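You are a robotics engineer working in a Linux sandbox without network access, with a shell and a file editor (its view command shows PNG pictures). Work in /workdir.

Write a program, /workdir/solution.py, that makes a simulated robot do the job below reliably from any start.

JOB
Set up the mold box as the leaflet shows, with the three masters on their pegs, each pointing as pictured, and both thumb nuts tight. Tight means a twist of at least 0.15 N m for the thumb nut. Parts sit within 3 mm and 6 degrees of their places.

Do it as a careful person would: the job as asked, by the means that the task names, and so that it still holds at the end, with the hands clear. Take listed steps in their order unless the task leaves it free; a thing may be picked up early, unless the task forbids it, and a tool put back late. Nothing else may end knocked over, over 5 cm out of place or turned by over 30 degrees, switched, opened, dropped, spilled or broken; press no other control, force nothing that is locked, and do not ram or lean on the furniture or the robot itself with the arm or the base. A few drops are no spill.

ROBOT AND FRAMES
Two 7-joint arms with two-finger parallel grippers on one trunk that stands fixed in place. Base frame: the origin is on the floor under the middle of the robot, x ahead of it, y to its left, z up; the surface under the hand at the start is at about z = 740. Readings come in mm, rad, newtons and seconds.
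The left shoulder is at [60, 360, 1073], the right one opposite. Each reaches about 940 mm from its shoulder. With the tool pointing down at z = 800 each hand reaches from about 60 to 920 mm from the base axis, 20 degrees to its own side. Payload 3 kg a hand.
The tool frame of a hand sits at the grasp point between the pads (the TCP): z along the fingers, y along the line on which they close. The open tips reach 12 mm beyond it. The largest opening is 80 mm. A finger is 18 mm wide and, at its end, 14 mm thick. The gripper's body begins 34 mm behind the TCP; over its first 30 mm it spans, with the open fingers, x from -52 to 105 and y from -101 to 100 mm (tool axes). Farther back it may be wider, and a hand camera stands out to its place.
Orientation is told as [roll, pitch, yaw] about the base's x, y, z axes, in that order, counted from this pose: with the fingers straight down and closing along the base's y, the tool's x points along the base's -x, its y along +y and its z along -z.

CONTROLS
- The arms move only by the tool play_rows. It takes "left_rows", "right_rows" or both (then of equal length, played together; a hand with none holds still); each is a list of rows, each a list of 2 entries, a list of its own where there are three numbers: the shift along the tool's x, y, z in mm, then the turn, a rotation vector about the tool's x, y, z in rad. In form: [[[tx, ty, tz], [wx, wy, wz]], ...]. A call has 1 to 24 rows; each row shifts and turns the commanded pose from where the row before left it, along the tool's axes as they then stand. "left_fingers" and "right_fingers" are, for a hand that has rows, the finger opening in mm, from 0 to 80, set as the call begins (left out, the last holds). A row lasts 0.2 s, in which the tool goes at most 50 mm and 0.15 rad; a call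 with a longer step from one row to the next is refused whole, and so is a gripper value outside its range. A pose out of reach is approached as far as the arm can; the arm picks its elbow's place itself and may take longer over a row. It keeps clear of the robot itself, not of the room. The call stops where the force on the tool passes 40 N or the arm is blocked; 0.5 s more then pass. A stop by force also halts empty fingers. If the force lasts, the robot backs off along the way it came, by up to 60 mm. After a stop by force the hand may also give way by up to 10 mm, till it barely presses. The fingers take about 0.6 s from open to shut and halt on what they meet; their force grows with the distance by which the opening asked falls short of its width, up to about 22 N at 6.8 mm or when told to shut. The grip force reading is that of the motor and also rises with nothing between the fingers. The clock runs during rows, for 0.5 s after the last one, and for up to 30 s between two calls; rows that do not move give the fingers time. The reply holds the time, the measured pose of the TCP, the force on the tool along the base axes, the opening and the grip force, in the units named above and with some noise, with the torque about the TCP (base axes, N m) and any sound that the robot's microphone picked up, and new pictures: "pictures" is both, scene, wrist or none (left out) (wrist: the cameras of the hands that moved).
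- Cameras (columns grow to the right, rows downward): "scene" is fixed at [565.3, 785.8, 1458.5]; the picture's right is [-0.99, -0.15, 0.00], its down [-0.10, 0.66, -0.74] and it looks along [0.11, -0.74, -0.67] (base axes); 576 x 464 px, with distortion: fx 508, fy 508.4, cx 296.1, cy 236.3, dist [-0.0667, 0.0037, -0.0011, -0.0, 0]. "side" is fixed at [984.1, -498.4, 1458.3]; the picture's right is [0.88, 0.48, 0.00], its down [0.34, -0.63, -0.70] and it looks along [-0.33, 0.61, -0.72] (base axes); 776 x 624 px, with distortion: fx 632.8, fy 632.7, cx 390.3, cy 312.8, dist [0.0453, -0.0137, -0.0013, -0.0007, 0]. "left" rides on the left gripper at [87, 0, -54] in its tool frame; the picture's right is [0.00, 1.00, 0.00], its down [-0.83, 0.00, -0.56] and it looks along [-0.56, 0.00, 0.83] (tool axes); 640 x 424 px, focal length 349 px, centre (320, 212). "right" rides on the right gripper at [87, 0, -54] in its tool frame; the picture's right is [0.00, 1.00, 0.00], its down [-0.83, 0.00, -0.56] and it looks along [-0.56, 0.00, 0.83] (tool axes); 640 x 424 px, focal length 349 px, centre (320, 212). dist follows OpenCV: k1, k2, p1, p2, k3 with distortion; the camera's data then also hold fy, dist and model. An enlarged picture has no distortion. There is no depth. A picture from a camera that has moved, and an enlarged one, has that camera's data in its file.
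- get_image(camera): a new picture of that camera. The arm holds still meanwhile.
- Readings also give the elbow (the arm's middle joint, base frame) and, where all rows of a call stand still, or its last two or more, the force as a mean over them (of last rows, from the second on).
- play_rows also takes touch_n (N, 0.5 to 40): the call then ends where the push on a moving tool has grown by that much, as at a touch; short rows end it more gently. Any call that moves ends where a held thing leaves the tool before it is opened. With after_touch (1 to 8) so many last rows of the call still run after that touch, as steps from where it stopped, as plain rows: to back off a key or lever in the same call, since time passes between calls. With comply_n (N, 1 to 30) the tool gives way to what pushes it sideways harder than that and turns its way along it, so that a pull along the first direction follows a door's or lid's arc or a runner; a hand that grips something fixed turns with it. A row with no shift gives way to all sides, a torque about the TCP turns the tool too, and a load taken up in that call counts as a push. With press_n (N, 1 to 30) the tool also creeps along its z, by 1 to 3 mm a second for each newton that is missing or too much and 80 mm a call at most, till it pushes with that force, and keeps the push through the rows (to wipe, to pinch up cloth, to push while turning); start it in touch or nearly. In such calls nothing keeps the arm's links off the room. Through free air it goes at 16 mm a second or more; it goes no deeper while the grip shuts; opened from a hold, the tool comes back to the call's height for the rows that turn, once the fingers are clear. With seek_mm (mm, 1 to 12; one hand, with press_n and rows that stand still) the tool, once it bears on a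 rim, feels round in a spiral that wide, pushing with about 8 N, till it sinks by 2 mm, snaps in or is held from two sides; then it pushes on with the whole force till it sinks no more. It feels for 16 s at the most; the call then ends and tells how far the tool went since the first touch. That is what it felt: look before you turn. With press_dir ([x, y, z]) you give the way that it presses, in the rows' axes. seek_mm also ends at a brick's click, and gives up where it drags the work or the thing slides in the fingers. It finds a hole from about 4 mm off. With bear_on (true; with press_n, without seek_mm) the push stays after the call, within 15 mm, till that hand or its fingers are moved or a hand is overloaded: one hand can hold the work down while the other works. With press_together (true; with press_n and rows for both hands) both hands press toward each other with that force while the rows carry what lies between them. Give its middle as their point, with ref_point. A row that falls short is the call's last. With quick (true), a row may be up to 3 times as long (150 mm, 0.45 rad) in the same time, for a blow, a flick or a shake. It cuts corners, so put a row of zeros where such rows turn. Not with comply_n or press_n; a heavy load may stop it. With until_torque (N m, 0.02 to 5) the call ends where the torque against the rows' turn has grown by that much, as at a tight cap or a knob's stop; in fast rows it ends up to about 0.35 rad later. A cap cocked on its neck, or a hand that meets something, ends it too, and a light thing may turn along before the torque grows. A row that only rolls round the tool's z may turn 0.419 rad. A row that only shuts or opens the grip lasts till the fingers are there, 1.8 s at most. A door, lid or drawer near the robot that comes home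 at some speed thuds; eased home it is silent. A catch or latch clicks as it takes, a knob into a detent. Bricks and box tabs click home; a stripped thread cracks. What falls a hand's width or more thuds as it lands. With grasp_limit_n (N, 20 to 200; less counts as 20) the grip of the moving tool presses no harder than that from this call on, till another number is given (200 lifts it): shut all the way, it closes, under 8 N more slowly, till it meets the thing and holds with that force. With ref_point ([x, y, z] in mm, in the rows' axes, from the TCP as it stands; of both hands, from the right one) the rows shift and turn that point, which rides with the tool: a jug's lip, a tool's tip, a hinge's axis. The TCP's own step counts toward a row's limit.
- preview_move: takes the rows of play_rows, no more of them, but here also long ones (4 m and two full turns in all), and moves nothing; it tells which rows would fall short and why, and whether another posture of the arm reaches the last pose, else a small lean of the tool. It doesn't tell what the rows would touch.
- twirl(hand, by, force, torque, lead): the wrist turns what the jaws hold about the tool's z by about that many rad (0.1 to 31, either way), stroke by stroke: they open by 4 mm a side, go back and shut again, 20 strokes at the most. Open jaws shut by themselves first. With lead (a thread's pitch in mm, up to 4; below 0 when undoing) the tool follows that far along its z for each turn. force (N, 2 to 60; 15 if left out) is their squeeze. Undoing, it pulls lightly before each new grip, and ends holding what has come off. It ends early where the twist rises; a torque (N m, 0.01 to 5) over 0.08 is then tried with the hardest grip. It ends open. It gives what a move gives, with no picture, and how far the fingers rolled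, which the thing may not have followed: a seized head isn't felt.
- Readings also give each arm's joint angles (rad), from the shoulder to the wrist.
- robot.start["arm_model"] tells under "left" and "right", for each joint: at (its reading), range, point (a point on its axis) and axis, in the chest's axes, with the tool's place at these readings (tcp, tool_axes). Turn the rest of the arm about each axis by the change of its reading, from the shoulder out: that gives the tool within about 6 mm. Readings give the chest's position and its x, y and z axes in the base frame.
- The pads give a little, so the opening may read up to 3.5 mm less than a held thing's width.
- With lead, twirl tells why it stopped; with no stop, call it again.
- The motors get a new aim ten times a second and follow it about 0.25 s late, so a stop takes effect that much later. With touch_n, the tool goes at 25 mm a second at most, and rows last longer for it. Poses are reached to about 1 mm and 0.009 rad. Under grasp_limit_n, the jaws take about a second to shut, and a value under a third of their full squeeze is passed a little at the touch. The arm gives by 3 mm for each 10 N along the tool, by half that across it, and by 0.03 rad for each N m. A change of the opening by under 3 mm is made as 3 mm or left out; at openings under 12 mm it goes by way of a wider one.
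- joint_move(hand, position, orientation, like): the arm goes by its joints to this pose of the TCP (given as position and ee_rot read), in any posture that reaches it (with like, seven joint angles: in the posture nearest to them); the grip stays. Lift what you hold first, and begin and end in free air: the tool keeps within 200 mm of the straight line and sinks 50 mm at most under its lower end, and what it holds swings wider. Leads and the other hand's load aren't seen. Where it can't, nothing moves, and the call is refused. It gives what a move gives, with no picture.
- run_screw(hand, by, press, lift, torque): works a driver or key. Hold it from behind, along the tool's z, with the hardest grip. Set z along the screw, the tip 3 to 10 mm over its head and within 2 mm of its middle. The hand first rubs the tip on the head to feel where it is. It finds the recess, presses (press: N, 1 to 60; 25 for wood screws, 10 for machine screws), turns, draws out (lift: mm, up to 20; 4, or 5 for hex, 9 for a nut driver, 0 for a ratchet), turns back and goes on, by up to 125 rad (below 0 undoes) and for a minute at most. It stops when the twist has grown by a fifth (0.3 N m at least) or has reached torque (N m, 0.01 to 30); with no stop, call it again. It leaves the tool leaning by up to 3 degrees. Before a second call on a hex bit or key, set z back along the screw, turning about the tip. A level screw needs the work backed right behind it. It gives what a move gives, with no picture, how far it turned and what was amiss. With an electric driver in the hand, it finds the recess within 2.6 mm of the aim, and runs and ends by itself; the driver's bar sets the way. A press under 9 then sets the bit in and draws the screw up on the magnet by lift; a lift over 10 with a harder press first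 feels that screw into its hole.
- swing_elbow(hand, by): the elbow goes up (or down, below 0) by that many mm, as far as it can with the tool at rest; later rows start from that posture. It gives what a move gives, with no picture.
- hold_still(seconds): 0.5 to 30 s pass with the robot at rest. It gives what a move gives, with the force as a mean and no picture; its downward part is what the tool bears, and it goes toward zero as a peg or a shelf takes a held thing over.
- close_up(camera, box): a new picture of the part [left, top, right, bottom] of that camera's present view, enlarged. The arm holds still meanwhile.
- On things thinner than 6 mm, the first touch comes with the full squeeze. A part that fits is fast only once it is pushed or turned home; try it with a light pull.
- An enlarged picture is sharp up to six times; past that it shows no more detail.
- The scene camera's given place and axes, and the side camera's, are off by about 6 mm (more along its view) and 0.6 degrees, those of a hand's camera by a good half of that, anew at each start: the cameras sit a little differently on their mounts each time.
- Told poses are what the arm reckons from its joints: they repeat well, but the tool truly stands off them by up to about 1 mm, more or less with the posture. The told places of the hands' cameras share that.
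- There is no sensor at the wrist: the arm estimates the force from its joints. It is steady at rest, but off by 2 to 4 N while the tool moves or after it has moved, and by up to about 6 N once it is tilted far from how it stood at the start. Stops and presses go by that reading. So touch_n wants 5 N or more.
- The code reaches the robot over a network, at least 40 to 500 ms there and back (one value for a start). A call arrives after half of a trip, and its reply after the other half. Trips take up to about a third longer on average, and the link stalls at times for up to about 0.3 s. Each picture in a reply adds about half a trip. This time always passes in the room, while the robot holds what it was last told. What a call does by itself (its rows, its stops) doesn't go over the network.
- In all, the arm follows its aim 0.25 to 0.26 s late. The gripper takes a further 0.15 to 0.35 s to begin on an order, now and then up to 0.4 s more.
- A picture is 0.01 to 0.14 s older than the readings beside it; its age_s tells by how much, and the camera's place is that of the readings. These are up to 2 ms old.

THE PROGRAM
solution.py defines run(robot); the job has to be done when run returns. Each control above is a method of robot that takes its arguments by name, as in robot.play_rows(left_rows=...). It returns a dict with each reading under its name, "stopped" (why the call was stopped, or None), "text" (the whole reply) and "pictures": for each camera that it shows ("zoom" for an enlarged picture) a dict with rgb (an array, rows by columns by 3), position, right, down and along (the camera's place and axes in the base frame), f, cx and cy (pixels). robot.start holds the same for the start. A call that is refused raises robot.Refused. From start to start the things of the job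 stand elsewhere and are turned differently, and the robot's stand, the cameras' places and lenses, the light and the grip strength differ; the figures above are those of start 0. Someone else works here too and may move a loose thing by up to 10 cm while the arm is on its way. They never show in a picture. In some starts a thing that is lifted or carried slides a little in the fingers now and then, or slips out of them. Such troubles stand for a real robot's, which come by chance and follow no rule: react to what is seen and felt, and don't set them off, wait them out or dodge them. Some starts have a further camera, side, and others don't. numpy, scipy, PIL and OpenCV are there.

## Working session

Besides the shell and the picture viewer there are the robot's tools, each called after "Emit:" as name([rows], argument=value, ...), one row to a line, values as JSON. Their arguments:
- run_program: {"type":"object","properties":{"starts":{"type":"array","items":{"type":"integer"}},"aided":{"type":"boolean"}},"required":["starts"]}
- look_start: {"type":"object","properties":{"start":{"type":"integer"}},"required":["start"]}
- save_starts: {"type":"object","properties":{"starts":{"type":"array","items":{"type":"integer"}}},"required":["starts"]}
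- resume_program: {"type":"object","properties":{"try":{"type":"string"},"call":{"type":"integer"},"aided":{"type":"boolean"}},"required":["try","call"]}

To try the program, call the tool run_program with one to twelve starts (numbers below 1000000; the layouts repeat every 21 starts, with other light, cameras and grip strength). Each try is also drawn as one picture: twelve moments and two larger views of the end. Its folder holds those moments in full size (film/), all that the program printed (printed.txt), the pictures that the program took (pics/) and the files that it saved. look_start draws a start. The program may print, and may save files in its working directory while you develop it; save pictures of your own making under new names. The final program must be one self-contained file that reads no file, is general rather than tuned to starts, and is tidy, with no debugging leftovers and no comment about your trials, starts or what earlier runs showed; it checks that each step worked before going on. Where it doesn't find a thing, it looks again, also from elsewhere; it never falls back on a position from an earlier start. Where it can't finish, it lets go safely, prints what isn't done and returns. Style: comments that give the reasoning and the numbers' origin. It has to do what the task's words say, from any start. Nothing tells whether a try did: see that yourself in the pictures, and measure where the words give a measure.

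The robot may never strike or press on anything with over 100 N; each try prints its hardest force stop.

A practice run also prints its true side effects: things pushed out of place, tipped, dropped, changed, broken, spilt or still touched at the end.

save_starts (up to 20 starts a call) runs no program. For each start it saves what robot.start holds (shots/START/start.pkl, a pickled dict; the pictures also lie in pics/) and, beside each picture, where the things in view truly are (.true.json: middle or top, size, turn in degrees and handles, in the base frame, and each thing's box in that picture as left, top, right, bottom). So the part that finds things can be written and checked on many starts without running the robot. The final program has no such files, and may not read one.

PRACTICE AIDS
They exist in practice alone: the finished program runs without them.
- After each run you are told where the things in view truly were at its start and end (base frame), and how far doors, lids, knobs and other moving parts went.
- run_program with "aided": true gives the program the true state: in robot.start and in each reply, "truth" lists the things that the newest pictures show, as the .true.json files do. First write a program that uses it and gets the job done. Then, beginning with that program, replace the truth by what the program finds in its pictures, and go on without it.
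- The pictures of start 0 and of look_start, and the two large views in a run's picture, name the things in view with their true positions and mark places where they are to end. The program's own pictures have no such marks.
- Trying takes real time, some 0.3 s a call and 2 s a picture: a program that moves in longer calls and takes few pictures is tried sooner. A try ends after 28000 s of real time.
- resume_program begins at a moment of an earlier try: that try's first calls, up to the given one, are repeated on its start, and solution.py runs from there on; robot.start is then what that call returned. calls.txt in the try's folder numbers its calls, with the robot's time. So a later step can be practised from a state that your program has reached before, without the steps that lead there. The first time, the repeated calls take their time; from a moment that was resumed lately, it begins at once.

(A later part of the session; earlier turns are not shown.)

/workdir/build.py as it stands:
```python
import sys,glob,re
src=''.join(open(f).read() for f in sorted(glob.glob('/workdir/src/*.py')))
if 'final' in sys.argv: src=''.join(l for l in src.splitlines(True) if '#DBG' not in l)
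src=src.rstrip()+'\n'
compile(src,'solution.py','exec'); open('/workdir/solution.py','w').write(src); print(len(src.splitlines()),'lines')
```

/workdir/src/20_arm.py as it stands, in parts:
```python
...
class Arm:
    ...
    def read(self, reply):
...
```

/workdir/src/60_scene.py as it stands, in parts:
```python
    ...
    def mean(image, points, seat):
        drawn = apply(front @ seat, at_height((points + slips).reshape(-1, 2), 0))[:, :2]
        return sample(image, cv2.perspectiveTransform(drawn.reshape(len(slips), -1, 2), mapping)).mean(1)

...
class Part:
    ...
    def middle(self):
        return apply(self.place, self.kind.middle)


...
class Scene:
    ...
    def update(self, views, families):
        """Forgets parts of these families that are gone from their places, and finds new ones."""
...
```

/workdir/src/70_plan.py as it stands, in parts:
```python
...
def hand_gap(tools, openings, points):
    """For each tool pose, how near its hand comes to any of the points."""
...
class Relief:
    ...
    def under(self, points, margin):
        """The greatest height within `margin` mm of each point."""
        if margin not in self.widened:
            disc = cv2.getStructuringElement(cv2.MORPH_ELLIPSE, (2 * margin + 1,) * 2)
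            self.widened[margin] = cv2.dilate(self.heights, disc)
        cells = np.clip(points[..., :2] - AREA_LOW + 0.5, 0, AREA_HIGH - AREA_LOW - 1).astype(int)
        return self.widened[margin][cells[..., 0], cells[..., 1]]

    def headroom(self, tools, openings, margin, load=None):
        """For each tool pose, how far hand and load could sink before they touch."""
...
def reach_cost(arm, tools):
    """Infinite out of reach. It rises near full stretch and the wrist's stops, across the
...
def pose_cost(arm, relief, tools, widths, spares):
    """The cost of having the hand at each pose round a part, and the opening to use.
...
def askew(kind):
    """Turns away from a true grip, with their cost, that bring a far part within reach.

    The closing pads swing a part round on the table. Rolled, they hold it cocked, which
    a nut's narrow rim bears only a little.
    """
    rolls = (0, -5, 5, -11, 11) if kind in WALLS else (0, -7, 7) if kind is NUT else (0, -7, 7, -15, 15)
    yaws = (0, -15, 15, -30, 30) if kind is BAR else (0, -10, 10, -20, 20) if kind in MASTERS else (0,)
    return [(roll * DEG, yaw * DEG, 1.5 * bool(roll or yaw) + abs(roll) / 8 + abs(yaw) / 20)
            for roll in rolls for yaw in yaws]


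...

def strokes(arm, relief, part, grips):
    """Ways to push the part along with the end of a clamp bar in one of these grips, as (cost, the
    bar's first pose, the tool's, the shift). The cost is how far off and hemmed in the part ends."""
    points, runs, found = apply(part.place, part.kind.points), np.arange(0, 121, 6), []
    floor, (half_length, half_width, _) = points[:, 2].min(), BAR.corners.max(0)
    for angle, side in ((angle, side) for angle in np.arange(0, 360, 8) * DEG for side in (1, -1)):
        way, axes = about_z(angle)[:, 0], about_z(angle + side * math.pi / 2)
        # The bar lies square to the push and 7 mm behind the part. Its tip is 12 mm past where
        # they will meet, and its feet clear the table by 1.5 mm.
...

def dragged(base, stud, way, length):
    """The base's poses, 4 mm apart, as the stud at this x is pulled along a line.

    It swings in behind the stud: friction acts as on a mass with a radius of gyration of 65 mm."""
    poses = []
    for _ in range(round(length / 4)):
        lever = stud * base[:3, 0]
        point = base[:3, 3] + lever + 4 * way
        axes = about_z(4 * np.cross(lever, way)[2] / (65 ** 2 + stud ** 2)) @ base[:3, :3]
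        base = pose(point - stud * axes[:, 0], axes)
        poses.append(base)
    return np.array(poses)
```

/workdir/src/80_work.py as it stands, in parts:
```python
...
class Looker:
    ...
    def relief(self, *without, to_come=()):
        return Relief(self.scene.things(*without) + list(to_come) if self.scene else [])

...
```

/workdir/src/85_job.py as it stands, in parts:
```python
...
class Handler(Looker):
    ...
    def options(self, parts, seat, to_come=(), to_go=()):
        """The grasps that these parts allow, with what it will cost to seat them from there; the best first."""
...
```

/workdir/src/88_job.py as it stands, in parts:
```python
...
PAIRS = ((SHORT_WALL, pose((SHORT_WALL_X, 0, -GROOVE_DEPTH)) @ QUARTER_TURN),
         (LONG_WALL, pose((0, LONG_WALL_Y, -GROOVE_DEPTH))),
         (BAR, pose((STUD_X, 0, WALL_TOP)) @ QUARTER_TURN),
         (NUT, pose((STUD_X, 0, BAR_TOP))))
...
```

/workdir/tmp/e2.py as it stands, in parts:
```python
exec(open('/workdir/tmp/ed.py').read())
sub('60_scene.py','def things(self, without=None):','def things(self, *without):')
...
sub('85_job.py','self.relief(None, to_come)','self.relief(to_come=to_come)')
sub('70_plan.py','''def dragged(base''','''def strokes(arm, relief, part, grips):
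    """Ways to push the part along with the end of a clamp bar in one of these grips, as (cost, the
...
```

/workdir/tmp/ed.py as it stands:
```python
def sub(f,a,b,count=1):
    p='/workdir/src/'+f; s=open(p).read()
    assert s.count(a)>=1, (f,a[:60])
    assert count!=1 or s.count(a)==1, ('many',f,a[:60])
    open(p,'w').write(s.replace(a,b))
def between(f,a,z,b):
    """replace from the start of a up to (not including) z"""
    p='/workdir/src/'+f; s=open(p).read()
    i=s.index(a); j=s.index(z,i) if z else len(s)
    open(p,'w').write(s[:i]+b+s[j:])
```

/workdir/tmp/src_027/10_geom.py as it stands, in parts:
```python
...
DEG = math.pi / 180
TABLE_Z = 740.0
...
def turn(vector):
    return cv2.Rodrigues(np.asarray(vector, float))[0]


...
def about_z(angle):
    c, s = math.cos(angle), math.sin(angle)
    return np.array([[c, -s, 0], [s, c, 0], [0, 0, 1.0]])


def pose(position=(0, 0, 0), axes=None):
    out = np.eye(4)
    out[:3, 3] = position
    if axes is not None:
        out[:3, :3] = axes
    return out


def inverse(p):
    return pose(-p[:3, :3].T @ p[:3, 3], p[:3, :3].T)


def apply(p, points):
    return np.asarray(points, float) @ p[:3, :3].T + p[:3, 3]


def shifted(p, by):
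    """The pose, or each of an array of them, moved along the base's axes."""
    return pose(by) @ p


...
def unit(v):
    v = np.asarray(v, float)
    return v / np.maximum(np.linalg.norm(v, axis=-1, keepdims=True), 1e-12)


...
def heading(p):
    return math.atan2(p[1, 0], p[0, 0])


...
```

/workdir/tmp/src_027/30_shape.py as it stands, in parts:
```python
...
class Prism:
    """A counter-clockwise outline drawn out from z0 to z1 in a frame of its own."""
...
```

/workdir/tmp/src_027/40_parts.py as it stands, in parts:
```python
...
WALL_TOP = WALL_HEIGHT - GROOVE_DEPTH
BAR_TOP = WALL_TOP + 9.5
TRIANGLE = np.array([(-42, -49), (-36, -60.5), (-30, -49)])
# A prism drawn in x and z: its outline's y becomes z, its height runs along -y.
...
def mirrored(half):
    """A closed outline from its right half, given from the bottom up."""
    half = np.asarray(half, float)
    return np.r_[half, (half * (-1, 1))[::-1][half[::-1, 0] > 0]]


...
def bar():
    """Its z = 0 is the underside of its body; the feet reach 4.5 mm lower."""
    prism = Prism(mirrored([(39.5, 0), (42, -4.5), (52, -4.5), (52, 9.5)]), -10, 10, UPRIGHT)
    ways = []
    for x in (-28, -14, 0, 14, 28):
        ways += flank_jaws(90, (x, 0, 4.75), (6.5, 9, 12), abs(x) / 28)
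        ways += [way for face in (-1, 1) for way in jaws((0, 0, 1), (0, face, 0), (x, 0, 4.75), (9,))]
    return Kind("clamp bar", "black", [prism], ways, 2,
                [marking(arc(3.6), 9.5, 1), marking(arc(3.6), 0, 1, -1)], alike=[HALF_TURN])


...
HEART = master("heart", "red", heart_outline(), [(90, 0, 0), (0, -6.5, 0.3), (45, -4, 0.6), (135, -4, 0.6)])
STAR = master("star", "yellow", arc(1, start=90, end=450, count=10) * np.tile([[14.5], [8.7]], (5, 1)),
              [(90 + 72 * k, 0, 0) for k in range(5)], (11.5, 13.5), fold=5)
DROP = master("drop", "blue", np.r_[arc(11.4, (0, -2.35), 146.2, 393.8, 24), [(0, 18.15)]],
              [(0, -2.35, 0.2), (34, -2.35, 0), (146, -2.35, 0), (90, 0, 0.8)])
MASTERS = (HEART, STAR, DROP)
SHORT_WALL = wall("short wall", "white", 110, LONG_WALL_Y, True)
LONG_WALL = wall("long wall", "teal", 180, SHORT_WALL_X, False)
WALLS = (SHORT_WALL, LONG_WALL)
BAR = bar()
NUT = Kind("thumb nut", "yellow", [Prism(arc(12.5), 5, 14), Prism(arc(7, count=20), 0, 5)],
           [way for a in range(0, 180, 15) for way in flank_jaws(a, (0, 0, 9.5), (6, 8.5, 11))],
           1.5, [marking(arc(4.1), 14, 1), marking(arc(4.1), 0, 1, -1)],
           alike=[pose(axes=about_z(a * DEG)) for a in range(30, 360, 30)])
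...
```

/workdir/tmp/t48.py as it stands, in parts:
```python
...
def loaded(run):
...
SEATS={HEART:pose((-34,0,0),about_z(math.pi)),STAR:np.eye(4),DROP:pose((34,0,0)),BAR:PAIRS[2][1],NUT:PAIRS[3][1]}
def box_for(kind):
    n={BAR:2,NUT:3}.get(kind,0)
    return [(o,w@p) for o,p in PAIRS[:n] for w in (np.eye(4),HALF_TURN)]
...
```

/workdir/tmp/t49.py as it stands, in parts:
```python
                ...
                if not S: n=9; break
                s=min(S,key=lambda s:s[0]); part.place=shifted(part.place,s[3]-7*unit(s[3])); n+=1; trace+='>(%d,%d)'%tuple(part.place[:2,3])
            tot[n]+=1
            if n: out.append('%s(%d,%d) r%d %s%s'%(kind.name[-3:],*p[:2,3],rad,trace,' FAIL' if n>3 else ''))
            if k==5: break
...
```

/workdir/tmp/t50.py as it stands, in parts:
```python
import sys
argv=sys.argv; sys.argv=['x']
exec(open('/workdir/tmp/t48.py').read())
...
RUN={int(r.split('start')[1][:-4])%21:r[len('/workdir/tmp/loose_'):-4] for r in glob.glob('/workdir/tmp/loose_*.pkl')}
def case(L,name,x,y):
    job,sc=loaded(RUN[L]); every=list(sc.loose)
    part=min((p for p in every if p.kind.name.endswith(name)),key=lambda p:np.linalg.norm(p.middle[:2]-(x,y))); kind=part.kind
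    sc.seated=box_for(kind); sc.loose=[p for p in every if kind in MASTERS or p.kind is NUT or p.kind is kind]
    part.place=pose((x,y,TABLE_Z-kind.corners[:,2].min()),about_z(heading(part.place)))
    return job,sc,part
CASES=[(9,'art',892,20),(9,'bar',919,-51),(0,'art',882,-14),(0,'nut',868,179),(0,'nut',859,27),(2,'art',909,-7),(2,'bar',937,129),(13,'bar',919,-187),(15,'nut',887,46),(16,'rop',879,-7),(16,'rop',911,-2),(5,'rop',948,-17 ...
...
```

View /workdir/tmp/m1.png

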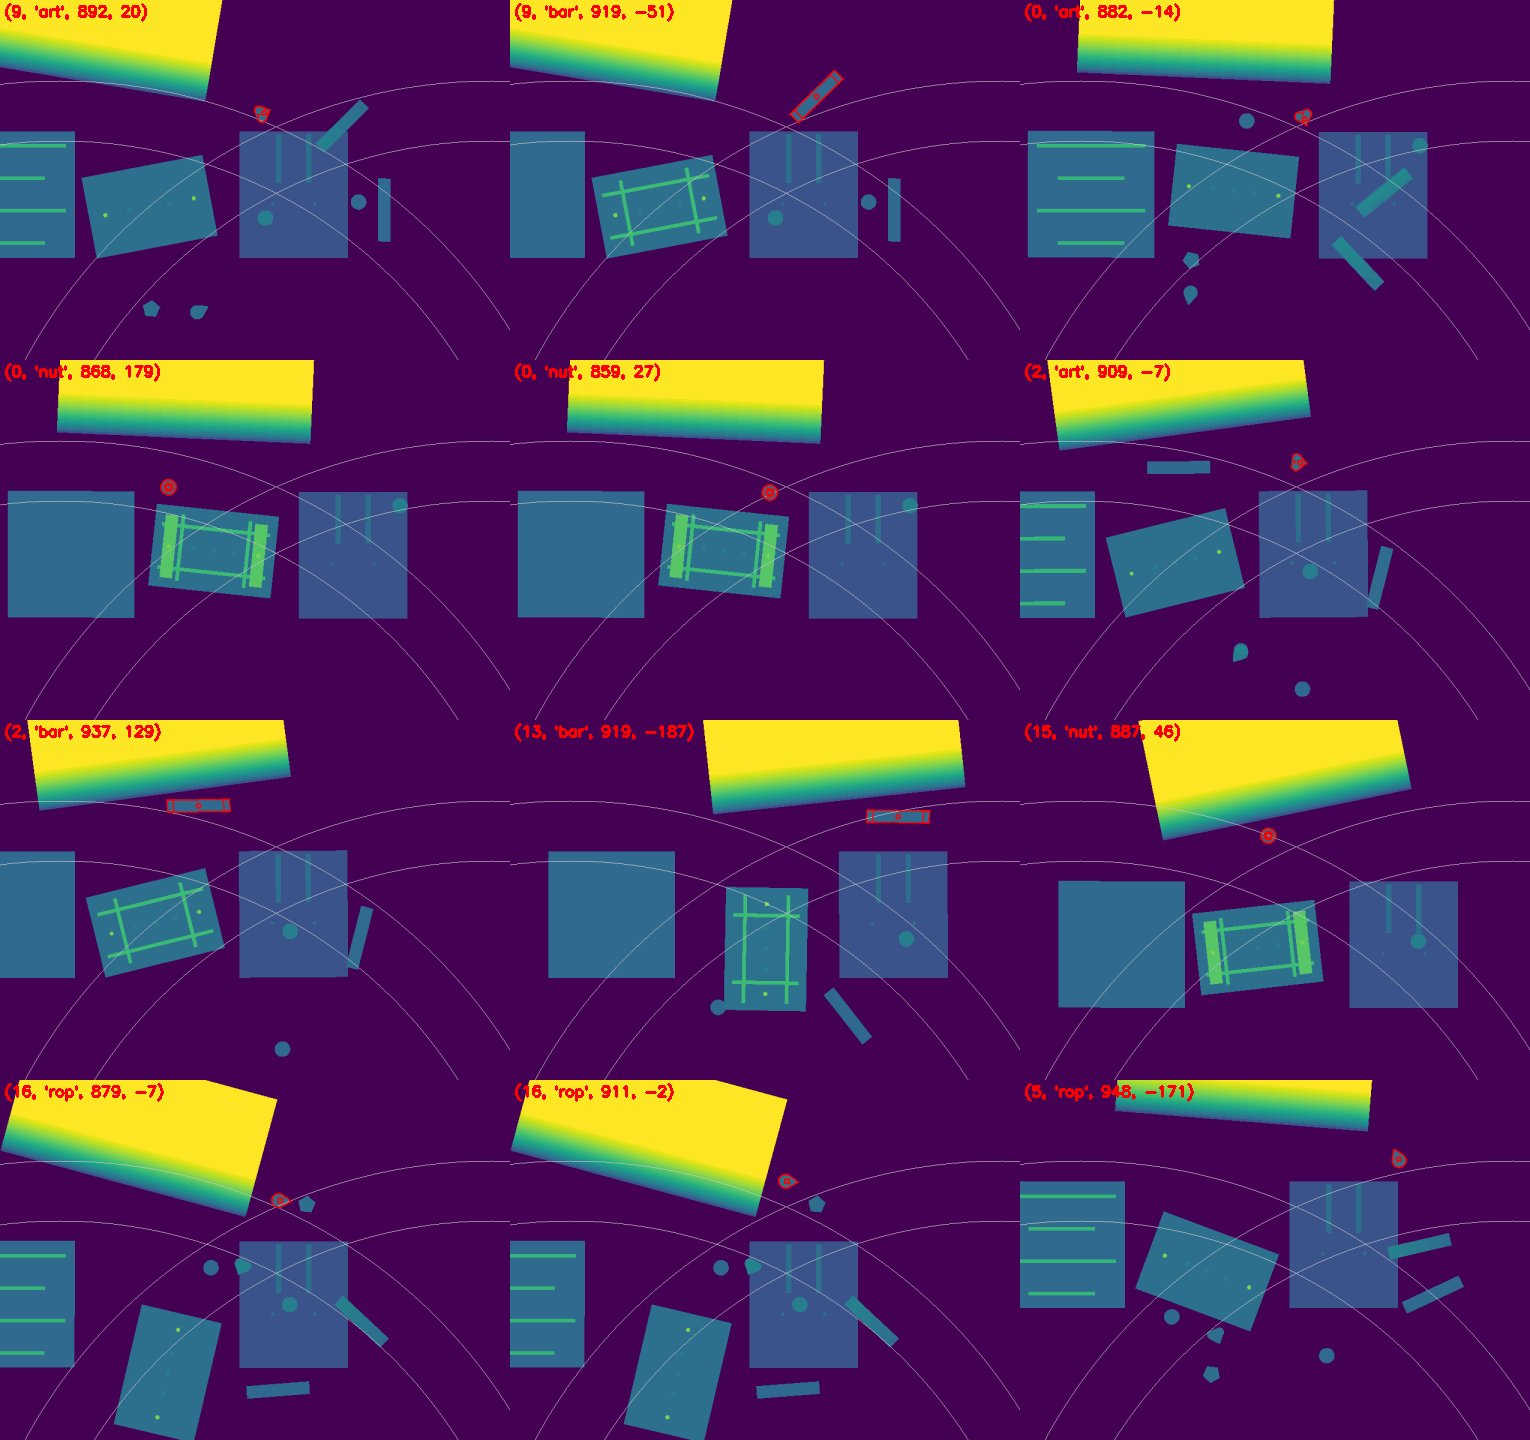

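```bash
cd /workdir && cat > tmp/e3.py <<'EOF'
exec(open('/workdir/tmp/ed.py').read())
between('70_plan.py','def strokes(','def dragged(','''Stroke = collections.namedtuple("Stroke", "cost bar tool shift")


def strokes(arm, relief, part, grips):
    """Ways to rake the part along with a clamp bar in one of these grips. The bar's end lies on
    the part with its foot hooked behind it. The cost tells how far off and hemmed in the part ends."""
    points, runs, found = apply(part.place, part.kind.points), np.arange(0, 141, 5), []
    floor, top = points[:, 2].min(), points[:, 2].max()
    crown = points[points[:, 2] > top - 3] - part.middle
    for angle, pitch in ((angle, pitch) for angle in np.arange(-110, 111, 10) * DEG for pitch in (6, 18)):
        ahead, aside, _ = (crown @ about_z(angle)).T
        axes = about_z(angle) @ turn((0, pitch * DEG, 0))
        hook = part.middle + (ahead.max(initial=0, where=np.abs(aside) < 10) + 3) * about_z(angle)[:, 0]
        bar = pose((*hook[:2], top) - BAR_SPAN * axes[:, 0], axes)
        tools = np.concatenate([bar @ alike @ grips for alike in BAR.alike])
        costs = pose_cost(arm, relief, tools, np.full(len(tools), 20.0), (0,))[0]
        tool = tools[np.argmin(costs)]
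        if not np.isfinite(costs.min()) or hand_gap(tool, 20, points)[0] < 2:
            continue
        # Friction keeps the part under the bar in a pull that is 20 degrees askew.
        for off in (0, -20, 20):
            shifts = np.outer(runs, -about_z(angle + off * DEG)[:, 0])
            moved, swept = np.array([shifted(tool, shift) for shift in shifts]), points + shifts[:, None]
            room = relief.headroom(moved, 20, 2, apply(inverse(tool) @ bar, BAR.points[::3]))
            free = np.cumprod((relief.under(swept, 0).max(1) < floor + 1) & (room > 0)
                              & np.isfinite(reach_cost(arm, moved)))
            # Fingers need 25 mm beside a part, and a hand that leans out needs room in front of it.
            ends = part.middle + shifts
            front = ends - 60 * unit((ends - arm.shoulder) * (1, 1, 0))
            scores = (np.maximum(800, np.linalg.norm((ends - arm.shoulder)[:, :2], axis=1))
                      + np.maximum(floor, relief.under(swept, 25)).mean(1) + np.maximum(floor, relief.under(front, 50))
                      + 0.1 * runs + 3 * costs.min() + abs(off) / 5 + np.where(free & (runs > 10), 0, np.inf))
            k = np.argmin(scores)
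            found += [Stroke(scores[k], bar, tool, shifts[k])] * int(np.isfinite(scores[k]))
    return found


''')
sub('40_parts.py','''    prism = Prism(mirrored([(39.5, 0), (42, -4.5)''','''    prism = Prism(mirrored([(BAR_SPAN, 0), (42, -4.5)''')
sub('40_parts.py','''BAR_TOP = WALL_TOP + 9.5
''','''BAR_TOP, BAR_SPAN = WALL_TOP + 9.5, 39.5  # a bar's feet begin this far from its middle
''')
sub('70_plan.py','(0, -15, 15, -30, 30) if kind is BAR','(0, -15, 15, -30, 30, -45, 45) if kind is BAR')
EOF
python tmp/e3.py && python build.py && cat > tmp/t51.py <<'EOF'
"""hook-rake coverage"""
import sys
argv=sys.argv; sys.argv=['x']
exec(open('/workdir/tmp/t50.py').read().replace('argv=sys.argv;',''))
ENDS=BAR.grips[(BAR.grips[:,0,3]<-20)&(BAR.grips[:,2,2]<-0.6)]
SEATS.update({SHORT_WALL:PAIRS[0][1],LONG_WALL:PAIRS[1][1]})
def solve(job,part):
    n=0; trace=''; rel=job.relief(part); kind=part.kind
    while n<4 and not job.options([part],SEATS[kind]):
        S=sorted([s for arm in job.arms for s in strokes(arm,rel,part,ENDS)],key=lambda s:s.cost)
        if not S: return 9,trace
        home=part.place; pick=S[0]
        for i,s in enumerate(S[:int(os.environ.get('NV',1))]):
            part.place=shifted(home,s.shift-3*unit(s.shift))
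            if job.options([part],SEATS[kind]): pick=s; trace+='#%d'%i; break
        part.place=shifted(home,pick.shift-3*unit(pick.shift)); n+=1; trace+='>(%d,%d)'%tuple(part.place[:2,3])
    return n,trace
if argv[1]=='cases':
    for c in CASES+[(16,'tar',931,-88)]:
        job,sc,part=case(*c); t=time.time(); print(c,solve(job,part),'%.1fs'%(time.time()-t),flush=True)
elif argv[1]!='none':
  rng=np.random.default_rng(int(argv[1])); tot=collections.Counter()
  for L in map(int,argv[2:]):
    job,sc=loaded(RUN[L]); every=list(sc.loose); out=[]
    for part in [p for p in every if p.kind not in WALLS]:
        kind=part.kind; home=part.place
        if min(np.linalg.norm(home[:2,3]-arm.shoulder[:2]) for arm in job.arms)<760: continue
        gone=[STAR,HEART,DROP]; gone=gone[:gone.index(kind)] if kind in MASTERS else gone+list(WALLS)+[BAR]*(kind is NUT)
        sc.seated=box_for(kind); sc.loose=[p for p in every if p.kind not in gone]
        rel=job.relief(part); k=0
        for _ in range(60):
            a=rng.uniform(0,6.3); d=rng.uniform(50,100)
            p=pose((home[0,3]+d*math.cos(a),home[1,3]+d*math.sin(a),TABLE_Z-kind.corners[:,2].min()),about_z(heading(home)))
            rad=min(np.linalg.norm(p[:2,3]-arm.shoulder[:2]) for arm in job.arms)
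            if rel.under(apply(p,kind.points),8).max()>TABLE_Z: continue
            part.place=p; k+=1
            n,trace=solve(job,part) if rad>790 else (0,'')
            tot[n]+=1
            if n: out.append('%s(%d,%d) r%d %s%s'%(kind.name[-3:],*p[:2,3],rad,trace,' FAIL' if n>3 else ''))
            if k==5: break
        part.place=home
    print('L%d'%L,out,flush=True)
  print(tot)
EOF
export OMP_NUM_THREADS=1 OPENBLAS_NUM_THREADS=1; NV=8 timeout 500 python tmp/t51.py cases
```

```text
2610 linesTraceback (most recent call last):
  File "/workdir/tmp/t51.py", line 4, in <module>
    exec(open('/workdir/tmp/t50.py').read().replace('argv=sys.argv;',''))
    ~~~~^^^^^^^^^^^^^^^^^^^^^^^^^^^^^^^^^^^^^^^^^^^^^^^^^^^^^^^^^^^^^^^^^
  File "<string>", line 2
    sys.argv=['x']
IndentationError: unexpected indent
```

```bash
cd /workdir && sed -i "s/replace('argv=sys.argv;','')/replace('argv=sys.argv; ','')/" tmp/t51.py && export OMP_NUM_THREADS=1 OPENBLAS_NUM_THREADS=1; NV=8 timeout 500 python tmp/t51.py cases
```

```text
(9, 'art', 892, 20) (1, '#0>(863,97)') 3.8s
(9, 'bar', 919, -51) (1, '#0>(906,-85)') 4.5s
(0, 'art', 882, -14) (1, '#0>(850,-14)') 3.3s
(0, 'nut', 868, 179) (1, '#0>(847,215)') 5.5s
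(0, 'nut', 859, 27) (1, '#0>(830,-22)') 4.9s
(2, 'art', 909, -7) (1, '#0>(875,-98)') 3.0s
(2, 'bar', 937, 129) (9, '') 3.0s
(13, 'bar', 919, -187) (1, '#0>(872,-242)') 6.9s
(15, 'nut', 887, 46) (1, '#0>(840,174)') 6.4s
(16, 'rop', 879, -7) (1, '#0>(827,-50)') 4.4s
(16, 'rop', 911, -2) (1, '#0>(824,-33)') 3.7s
(5, 'rop', 948, -171) (1, '#0>(859,-275)') 5.3s
(16, 'tar', 931, -88) (1, '#0>(837,-166)') 2.2s
```

```bash
cd /workdir && export OMP_NUM_THREADS=1 OPENBLAS_NUM_THREADS=1; (NV=1 timeout 560 python tmp/t51.py 1 0 1 2 3 4 5 6 7 8 9 10 > tmp/o1.txt &  NV=1 timeout 560 python tmp/t51.py 2 11 12 13 14 15 16 17 18 19 20 > tmp/o2.txt; wait); cat tmp/o1.txt tmp/o2.txt
```

```text
L0 ['nut(895,161) r858 #0>(895,273)', 'nut(912,-10) r921 #0>(874,-115)', 'nut(921,141) r888 >(897,155)#0>(897,272)', 'nut(845,28) r852 #0>(827,-20)', 'nut(885,21) r892 #0>(834,-21)']
L1 []
L2 ['art(953,-5) r961  FAIL', 'art(945,-115) r918 #0>(844,-200)', 'art(951,-56) r942  FAIL', 'art(886,-2) r901 #0>(875,27)', 'bar(882,141) r851 #0>(846,203)']
L3 ['nut(944,-233) r893 #0>(843,-317)']
L4 []
L5 ['rop(948,-112) r922 >(927,-120) FAIL', 'rop(947,-181) r905 #0>(859,-286)']
L6 []
L7 []
L8 ['art(977,-163) r938 #0>(862,-183)']
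L9 ['bar(942,-170) r902 #0>(853,-246)', 'bar(926,-103) r904 #0>(880,-231)']
L10 []
Counter({0: 77, 1: 12, 9: 3, 2: 1})
L11 []
L12 ['nut(933,-116) r906 #0>(836,-172)', 'nut(926,-122) r898 #0>(834,-155)', 'nut(920,-117) r894 #0>(836,-165)']
L13 ['bar(918,-170) r879 #0>(874,-186)', 'bar(887,-189) r844 #0>(871,-279)', 'bar(919,-188) r876 #0>(873,-244)']
L14 []
L15 []
L16 ['rop(897,-44) r894 #0>(833,-154)', 'tar(923,-93) r904 #0>(837,-165)', 'tar(944,-4) r953  FAIL', 'tar(944,-26) r945  FAIL']
L17 []
L18 []
L19 []
L20 ['rop(902,-23) r906  FAIL']
Counter({0: 60, 1: 8, 9: 3})
```

```bash
cd /workdir && ls runs/029_start207 && cat runs/029_start207/printed.txt | head -20; grep -v '^$' runs/029_start207/calls.txt | awk 'NR>60' | head -5; cat > tmp/t52.py <<'EOF'
import sys
sys.argv=['x','none']
exec(open('/workdir/tmp/t51.py').read())
rng=np.random.default_rng(3); tot=collections.Counter()
for L in (18,0,5):
  job,sc=loaded(RUN[L]); every=[p for p in sc.loose if p.kind not in MASTERS]
  walls=[p for p in every if p.kind in WALLS]
  print(L,[(p.kind.name,p.middle.round()) for p in walls])
  for part in [p for p in walls if p.kind is SHORT_WALL]:
    home=part.place; k=0
    sc.loose=[p for p in every if p.kind is not SHORT_WALL or p is part or rng.random()<.5]
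    rel=job.relief(part)
    for _ in range(200):
        mid=apply(home,part.kind.middle)+rng.normal(0,20,3); mid[2]=TABLE_Z+14+2.5
        ax=about_z(heading(home)+rng.normal(0,.2))@turn((rng.choice([-1,1])*math.pi/2,0,0))
        p=pose(mid-ax@part.kind.middle,ax)
        g=rel.under(apply(p,part.kind.points),0)
        if g.max()>TABLE_Z+14 or np.mean(g==TABLE_Z+14)<.7: continue
        part.place=p; k+=1; t=time.time()
        n,tr=solve(job,part); tot[n]+=1
        print('  ',mid.round(),round(heading(p)/DEG),n,tr,'%.0fs'%(time.time()-t),flush=True)
        if k==4: break
    part.place=home
print(tot)
EOF
export OMP_NUM_THREADS=1 OPENBLAS_NUM_THREADS=1; timeout 560 python tmp/t52.py
```

```text
calls.txt
film
film.png
pics
printed.txt
solution.py
Trying again: the short wall slipped out of the fingers
Trying again: the short wall can't be gripped where it lies
Trying again: the short wall can't be gripped where it lies
Trying again: the short wall can't be gripped where it lies
Trying again: the short wall can't be gripped where it lies
Trying again: the short wall can't be gripped where it lies
Trying again: the short wall can't be gripped where it lies
Trying again: the short wall can't be gripped where it lies
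Trying again: the short wall can't be gripped where it lies
Trying again: the short wall can't be gripped where it lies
Trying again: the short wall can't be gripped where it lies
Trying again: the short wall can't be gripped where it lies
Not done, as the short wall can't be gripped where it lies. Still to fit: short wall, long wall, long wall, clamp bar, clamp bar, thumb nut, thumb nut.
61 148.8 s play_rows
62 149.1 s close_up
63 153.5 s play_rows
64 155.0 s swing_elbow
65 158.8 s play_rows
18 [('short wall', array([624., 240., 769.])), ('long wall', array([678., 240., 769.])), ('short wall', array([732., 240., 769.])), ('long wall', array([786., 240., 769.]))]
0 [('short wall', array([675., 341., 769.])), ('long wall', array([729., 341., 769.])), ('short wall', array([783., 341., 769.])), ('long wall', array([837., 341., 769.]))]
5 [('short wall', array([724., 390., 769.])), ('long wall', array([778., 390., 769.])), ('short wall', array([832., 390., 769.])), ('long wall', array([886., 390., 769.]))]
Counter()
```

```bash
cd /workdir && sed -i 's/g.max()>TABLE_Z+14 or np.mean(g==TABLE_Z+14)<.7/g.max()>TABLE_Z+14.5 or np.mean(g>TABLE_Z+13)<.7/' tmp/t52.py && export OMP_NUM_THREADS=1 OPENBLAS_NUM_THREADS=1; timeout 560 python tmp/t52.py
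```

```text
18 [('short wall', array([624., 240., 769.])), ('long wall', array([678., 240., 769.])), ('short wall', array([732., 240., 769.])), ('long wall', array([786., 240., 769.]))]
   [629. 233. 756.] 82 9  6s
   [616. 249. 756.] 101 0  1s
   [620. 240. 756.] 96 0  1s
   [619. 260. 756.] 87 0  1s
   [734. 253. 756.] 102 9  4s
   [747. 244. 756.] 88 9  4s
   [744. 251. 756.] 81 9  4s
   [737. 190. 756.] 96 9  5s
0 [('short wall', array([675., 341., 769.])), ('long wall', array([729., 341., 769.])), ('short wall', array([783., 341., 769.])), ('long wall', array([837., 341., 769.]))]
   [689. 364. 756.] 84 9  5s
   [662. 372. 756.] 94 0  1s
   [682. 328. 756.] 81 9  5s
   [686. 316. 756.] 90 9  3s
   [787. 334. 756.] 87 9  4s
   [799. 325. 756.] 89 9  3s
   [787. 392. 756.] 107 9  3s
   [798. 344. 756.] 98 9  4s
5 [('short wall', array([724., 390., 769.])), ('long wall', array([778., 390., 769.])), ('short wall', array([832., 390., 769.])), ('long wall', array([886., 390., 769.]))]
   [724. 397. 756.] 92 9  5s
   [718. 381. 756.] 81 0  1s
   [721. 406. 756.] 109 0  1s
   [744. 434. 756.] 86 9  4s
   [847. 378. 756.] 90 9  3s
   [819. 411. 756.] 79 9  3s
   [818. 366. 756.] 102 9  3s
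   [844. 423. 756.] 92 9  3s
Counter({9: 18, 0: 6})
```

View /workdir/runs/029_start207/film.png

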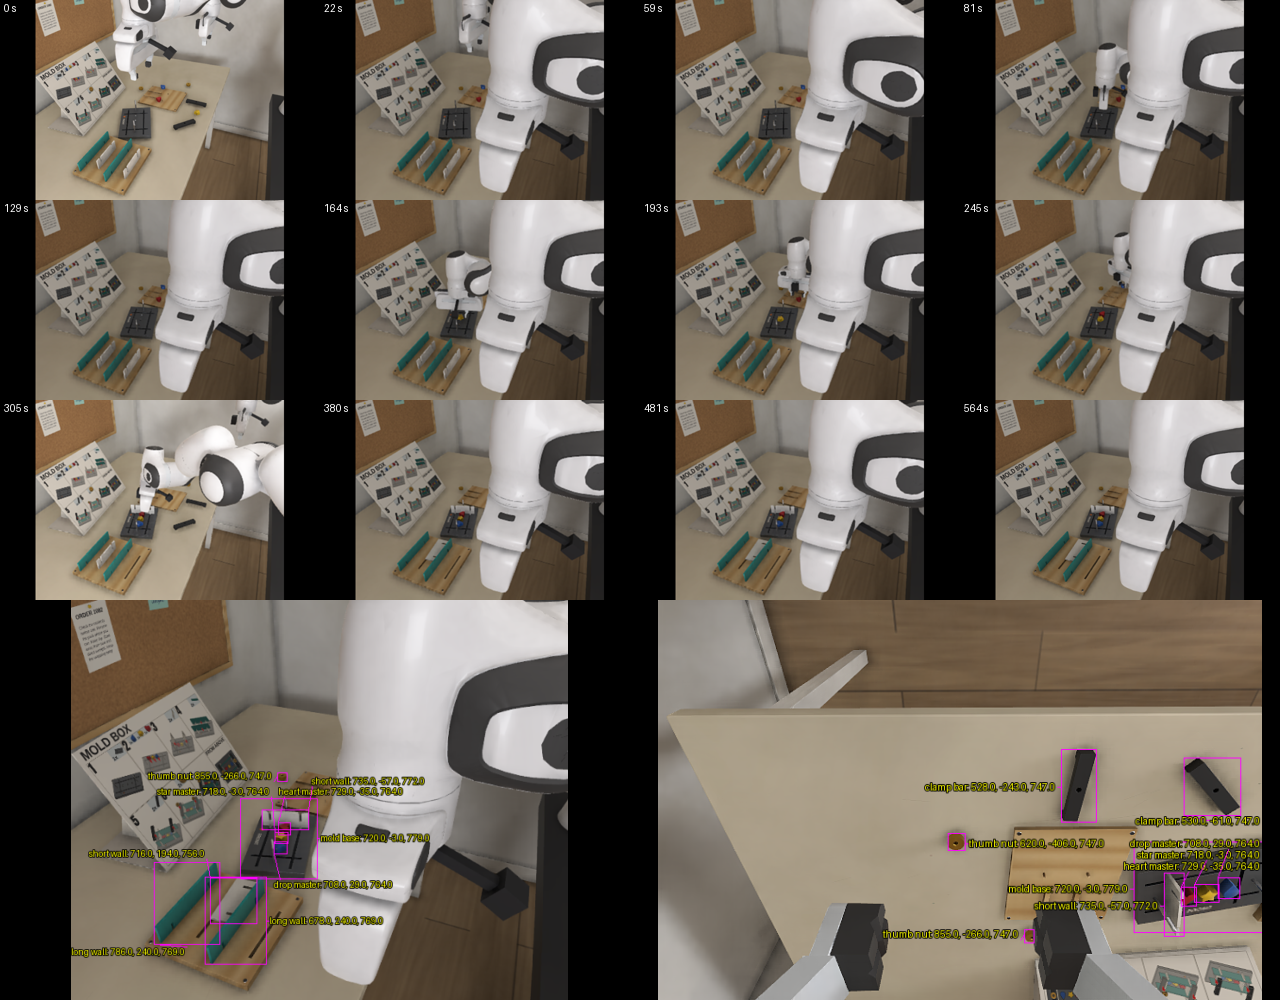

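```bash
cd /workdir && cat > tmp/e4.py <<'EOF'
exec(open('/workdir/tmp/ed.py').read())
sub('70_plan.py','''bar = pose((*hook[:2], top) - BAR_SPAN * axes[:, 0], axes)''','''bar = pose((*hook[:2], max(top, floor + 7)) - BAR_SPAN * axes[:, 0], axes)''')
EOF
python tmp/e4.py; python build.py; export OMP_NUM_THREADS=1 OPENBLAS_NUM_THREADS=1; timeout 560 python tmp/t52.py
```

```text
2610 lines
18 [('short wall', array([624., 240., 769.])), ('long wall', array([678., 240., 769.])), ('short wall', array([732., 240., 769.])), ('long wall', array([786., 240., 769.]))]
   [629. 233. 756.] 82 1 #0>(644,238) 6s
   [616. 249. 756.] 101 0  1s
   [620. 240. 756.] 96 0  0s
   [619. 260. 756.] 87 0  1s
   [734. 253. 756.] 102 1 #0>(710,385) 7s
   [747. 244. 756.] 88 1 #0>(770,379) 5s
   [744. 251. 756.] 81 1 #0>(719,392) 8s
   [737. 190. 756.] 96 4 >(756,203)>(758,191)>(754,202)>(757,186) 26s
0 [('short wall', array([675., 341., 769.])), ('long wall', array([729., 341., 769.])), ('short wall', array([783., 341., 769.])), ('long wall', array([837., 341., 769.]))]
   [689. 364. 756.] 84 1 #0>(700,427) 6s
   [662. 372. 756.] 94 0  0s
   [682. 328. 756.] 81 1 #0>(646,333) 5s
   [686. 316. 756.] 90 3 >(652,341)>(650,352)#0>(638,354) 17s
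   [787. 334. 756.] 87 3 >(806,344)>(806,356)#0>(806,488) 20s
   [799. 325. 756.] 89 4 >(806,296)>(806,308)>(806,320)>(806,332) 22s
   [787. 392. 756.] 107 1 #0>(746,484) 8s
   [798. 344. 756.] 98 1 #0>(800,467) 7s
5 [('short wall', array([724., 390., 769.])), ('long wall', array([778., 390., 769.])), ('short wall', array([832., 390., 769.])), ('long wall', array([886., 390., 769.]))]
   [724. 397. 756.] 92 1 #0>(688,398) 7s
   [718. 381. 756.] 81 0  1s
   [721. 406. 756.] 109 0  1s
   [744. 434. 756.] 86 1 #0>(697,372) 6s
   [847. 378. 756.] 90 4 >(809,355)>(806,366)>(806,354)>(806,366) 21s
   [819. 411. 756.] 79 1 #0>(795,552) 6s
   [818. 366. 756.] 102 1 #0>(858,322) 5s
   [844. 423. 756.] 92 1 #0>(845,553) 6s
Counter({1: 13, 0: 6, 4: 3, 3: 2})
```

```bash
cd /workdir && cat > tmp/e5.py <<'EOF'
exec(open('/workdir/tmp/ed.py').read())
sub('70_plan.py','np.arange(0, 141, 5), []','np.arange(0, 181, 5), []')
between('70_plan.py','            # Fingers need 25 mm beside','            k = np.argmin(scores)','''            # Open fingers need 32 mm beside a part, and a hand that leans out needs room in front of it.
            ends = part.middle + shifts
            front = ends - 60 * unit((ends - arm.shoulder) * (1, 1, 0))
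            crowd = 3 * np.maximum(floor, relief.under(swept, 32)).mean(1) + np.maximum(floor, relief.under(front, 50))
            scores = (np.maximum(800, np.linalg.norm((ends - arm.shoulder)[:, :2], axis=1)) + crowd + runs / 10
                      + 3 * costs.min() + abs(off) / 5 + np.where(free & (runs > 10), 0, np.inf))
''')
EOF
python tmp/e5.py; python build.py; sed -i "s/    return n,trace$/    return n,trace+' c=%.1f'%min((g.cost for g in job.options([part],SEATS[kind])),default=99)/" tmp/t51.py; export OMP_NUM_THREADS=1 OPENBLAS_NUM_THREADS=1; (timeout 560 python tmp/t52.py > tmp/o1.txt & timeout 560 python tmp/t51.py cases > tmp/o2.txt; wait); cat tmp/o1.txt tmp/o2.txt
```

```text
2610 lines
18 [('short wall', array([624., 240., 769.])), ('long wall', array([678., 240., 769.])), ('short wall', array([732., 240., 769.])), ('long wall', array([786., 240., 769.]))]
   [629. 233. 756.] 82 1 #0>(637,238) c=9.0 10s
   [616. 249. 756.] 101 0  c=9.0 1s
   [620. 240. 756.] 96 0  c=9.8 1s
   [619. 260. 756.] 87 0  c=9.8 2s
   [734. 253. 756.] 102 1 #0>(710,400) c=8.0 10s
   [747. 244. 756.] 88 1 #0>(770,414) c=8.0 10s
   [744. 251. 756.] 81 1 #0>(719,412) c=8.0 10s
   [737. 190. 756.] 96 1 #0>(760,369) c=8.0 8s
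0 [('short wall', array([675., 341., 769.])), ('long wall', array([729., 341., 769.])), ('short wall', array([783., 341., 769.])), ('long wall', array([837., 341., 769.]))]
   [689. 364. 756.] 84 1 #0>(691,397) c=9.4 5s
   [662. 372. 756.] 94 0  c=9.0 1s
   [682. 328. 756.] 81 1 #0>(636,335) c=9.0 6s
   [686. 316. 756.] 90 1 #0>(645,359) c=10.9 5s
   [787. 334. 756.] 87 1 #0>(810,505) c=8.0 6s
   [799. 325. 756.] 89 1 #0>(822,501) c=8.0 6s
   [787. 392. 756.] 107 1 #0>(743,499) c=8.0 6s
   [798. 344. 756.] 98 1 #0>(821,519) c=8.0 6s
5 [('short wall', array([724., 390., 769.])), ('long wall', array([778., 390., 769.])), ('short wall', array([832., 390., 769.])), ('long wall', array([886., 390., 769.]))]
   [724. 397. 756.] 92 1 #0>(688,398) c=9.4 5s
   [718. 381. 756.] 81 0  c=9.4 1s
   [721. 406. 756.] 109 0  c=9.0 1s
   [744. 434. 756.] 86 1 #0>(690,399) c=9.4 6s
   [847. 378. 756.] 90 1 #0>(791,552) c=8.4 5s
   [819. 411. 756.] 79 1 #0>(795,567) c=8.1 5s
   [818. 366. 756.] 102 1 #0>(841,548) c=8.6 5s
   [844. 423. 756.] 92 1 #0>(816,566) c=8.0 7s
Counter({1: 18, 0: 6})
(9, 'art', 892, 20) (1, '#0>(863,97) c=6.8') 3.7s
(9, 'bar', 919, -51) (1, '#0>(906,-85) c=20.3') 4.0s
(0, 'art', 882, -14) (1, '#0>(866,13) c=13.3') 2.6s
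(0, 'nut', 868, 179) (1, '#0>(844,219) c=7.0') 5.0s
(0, 'nut', 859, 27) (1, '#0>(830,-22) c=15.5') 5.7s
(2, 'art', 909, -7) (1, '#0>(875,-98) c=12.4') 4.0s
(2, 'bar', 937, 129) (9, '') 3.4s
(13, 'bar', 919, -187) (1, '#0>(872,-242) c=7.3') 6.0s
(15, 'nut', 887, 46) (1, '#0>(843,165) c=4.9') 5.2s
(16, 'rop', 879, -7) (1, '#0>(857,-3) c=14.7') 2.9s
(16, 'rop', 911, -2) (1, '#0>(859,-2) c=14.8') 2.5s
(5, 'rop', 948, -171) (1, '#0>(859,-324) c=4.5') 5.8s
(16, 'tar', 931, -88) (1, '#0>(837,-166) c=1.5') 2.0s
```

```bash
cd /workdir && cat > tmp/e6.py <<'EOF'
exec(open('/workdir/tmp/ed.py').read())
between('70_plan.py','            # Open fingers need 32','            k = np.argmin(scores)','''            # Open fingers need 32 mm beside a part, though they can pass over what is 8 mm high.
            # A hand that leans out also needs room in front of it.
            ends = part.middle + shifts
            front = ends - 60 * unit((ends - arm.shoulder) * (1, 1, 0))
            crowd = 3 * np.maximum(floor + 8, relief.under(swept, 32)).mean(1) + relief.under(front, 50)
            scores = (np.maximum(800, np.linalg.norm((ends - arm.shoulder)[:, :2], axis=1)) + crowd + runs / 10
                      + 3 * costs.min() + abs(off) / 5 + np.where(free & (runs > 10), 0, np.inf))
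''')
EOF
python tmp/e6.py; python build.py; export OMP_NUM_THREADS=1 OPENBLAS_NUM_THREADS=1; (timeout 560 python tmp/t52.py > tmp/o1.txt & timeout 560 python tmp/t51.py cases > tmp/o2.txt; wait); grep -v ' 0  c' tmp/o1.txt; cat tmp/o2.txt
```

```text
2611 lines
18 [('short wall', array([624., 240., 769.])), ('long wall', array([678., 240., 769.])), ('short wall', array([732., 240., 769.])), ('long wall', array([786., 240., 769.]))]
   [629. 233. 756.] 82 1 #0>(633,240) c=9.0 9s
   [734. 253. 756.] 102 1 #0>(710,400) c=8.0 9s
   [747. 244. 756.] 88 1 #0>(770,414) c=8.0 10s
   [744. 251. 756.] 81 1 #0>(719,412) c=8.0 9s
   [737. 190. 756.] 96 1 #0>(760,369) c=8.0 10s
0 [('short wall', array([675., 341., 769.])), ('long wall', array([729., 341., 769.])), ('short wall', array([783., 341., 769.])), ('long wall', array([837., 341., 769.]))]
   [689. 364. 756.] 84 1 #0>(684,410) c=9.0 9s
   [682. 328. 756.] 81 1 #0>(636,335) c=9.0 7s
   [686. 316. 756.] 90 1 #0>(637,383) c=9.0 8s
   [787. 334. 756.] 87 1 #0>(810,505) c=8.0 10s
   [799. 325. 756.] 89 1 #0>(822,501) c=8.0 8s
   [787. 392. 756.] 107 1 #0>(743,499) c=8.0 10s
   [798. 344. 756.] 98 1 #0>(821,519) c=8.0 8s
5 [('short wall', array([724., 390., 769.])), ('long wall', array([778., 390., 769.])), ('short wall', array([832., 390., 769.])), ('long wall', array([886., 390., 769.]))]
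   [724. 397. 756.] 92 1 #0>(688,398) c=9.4 7s
   [744. 434. 756.] 86 1 #0>(686,395) c=9.0 8s
   [847. 378. 756.] 90 1 #0>(791,552) c=8.4 7s
   [819. 411. 756.] 79 1 #0>(795,567) c=8.1 7s
   [818. 366. 756.] 102 1 #0>(841,548) c=8.6 6s
   [844. 423. 756.] 92 1 #0>(816,566) c=8.0 6s
Counter({1: 18, 0: 6})
(9, 'art', 892, 20) (1, '#0>(863,97) c=6.8') 4.8s
(9, 'bar', 919, -51) (1, '#0>(906,-85) c=20.3') 5.5s
(0, 'art', 882, -14) (1, '#0>(856,-23) c=12.5') 3.8s
(0, 'nut', 868, 179) (1, '#0>(844,219) c=7.0') 6.8s
(0, 'nut', 859, 27) (1, '#0>(830,-22) c=15.5') 6.5s
(2, 'art', 909, -7) (1, '#0>(875,-98) c=12.4') 4.0s
(2, 'bar', 937, 129) (9, '') 3.6s
(13, 'bar', 919, -187) (1, '#0>(872,-242) c=7.3') 8.9s
(15, 'nut', 887, 46) (1, '#0>(843,165) c=4.9') 7.9s
(16, 'rop', 879, -7) (1, '#0>(827,-50) c=10.6') 6.0s
(16, 'rop', 911, -2) (1, '#0>(824,-33) c=11.9') 4.6s
(5, 'rop', 948, -171) (1, '#0>(859,-324) c=4.5') 7.4s
(16, 'tar', 931, -88) (1, '#0>(837,-166) c=1.5') 2.9s
```

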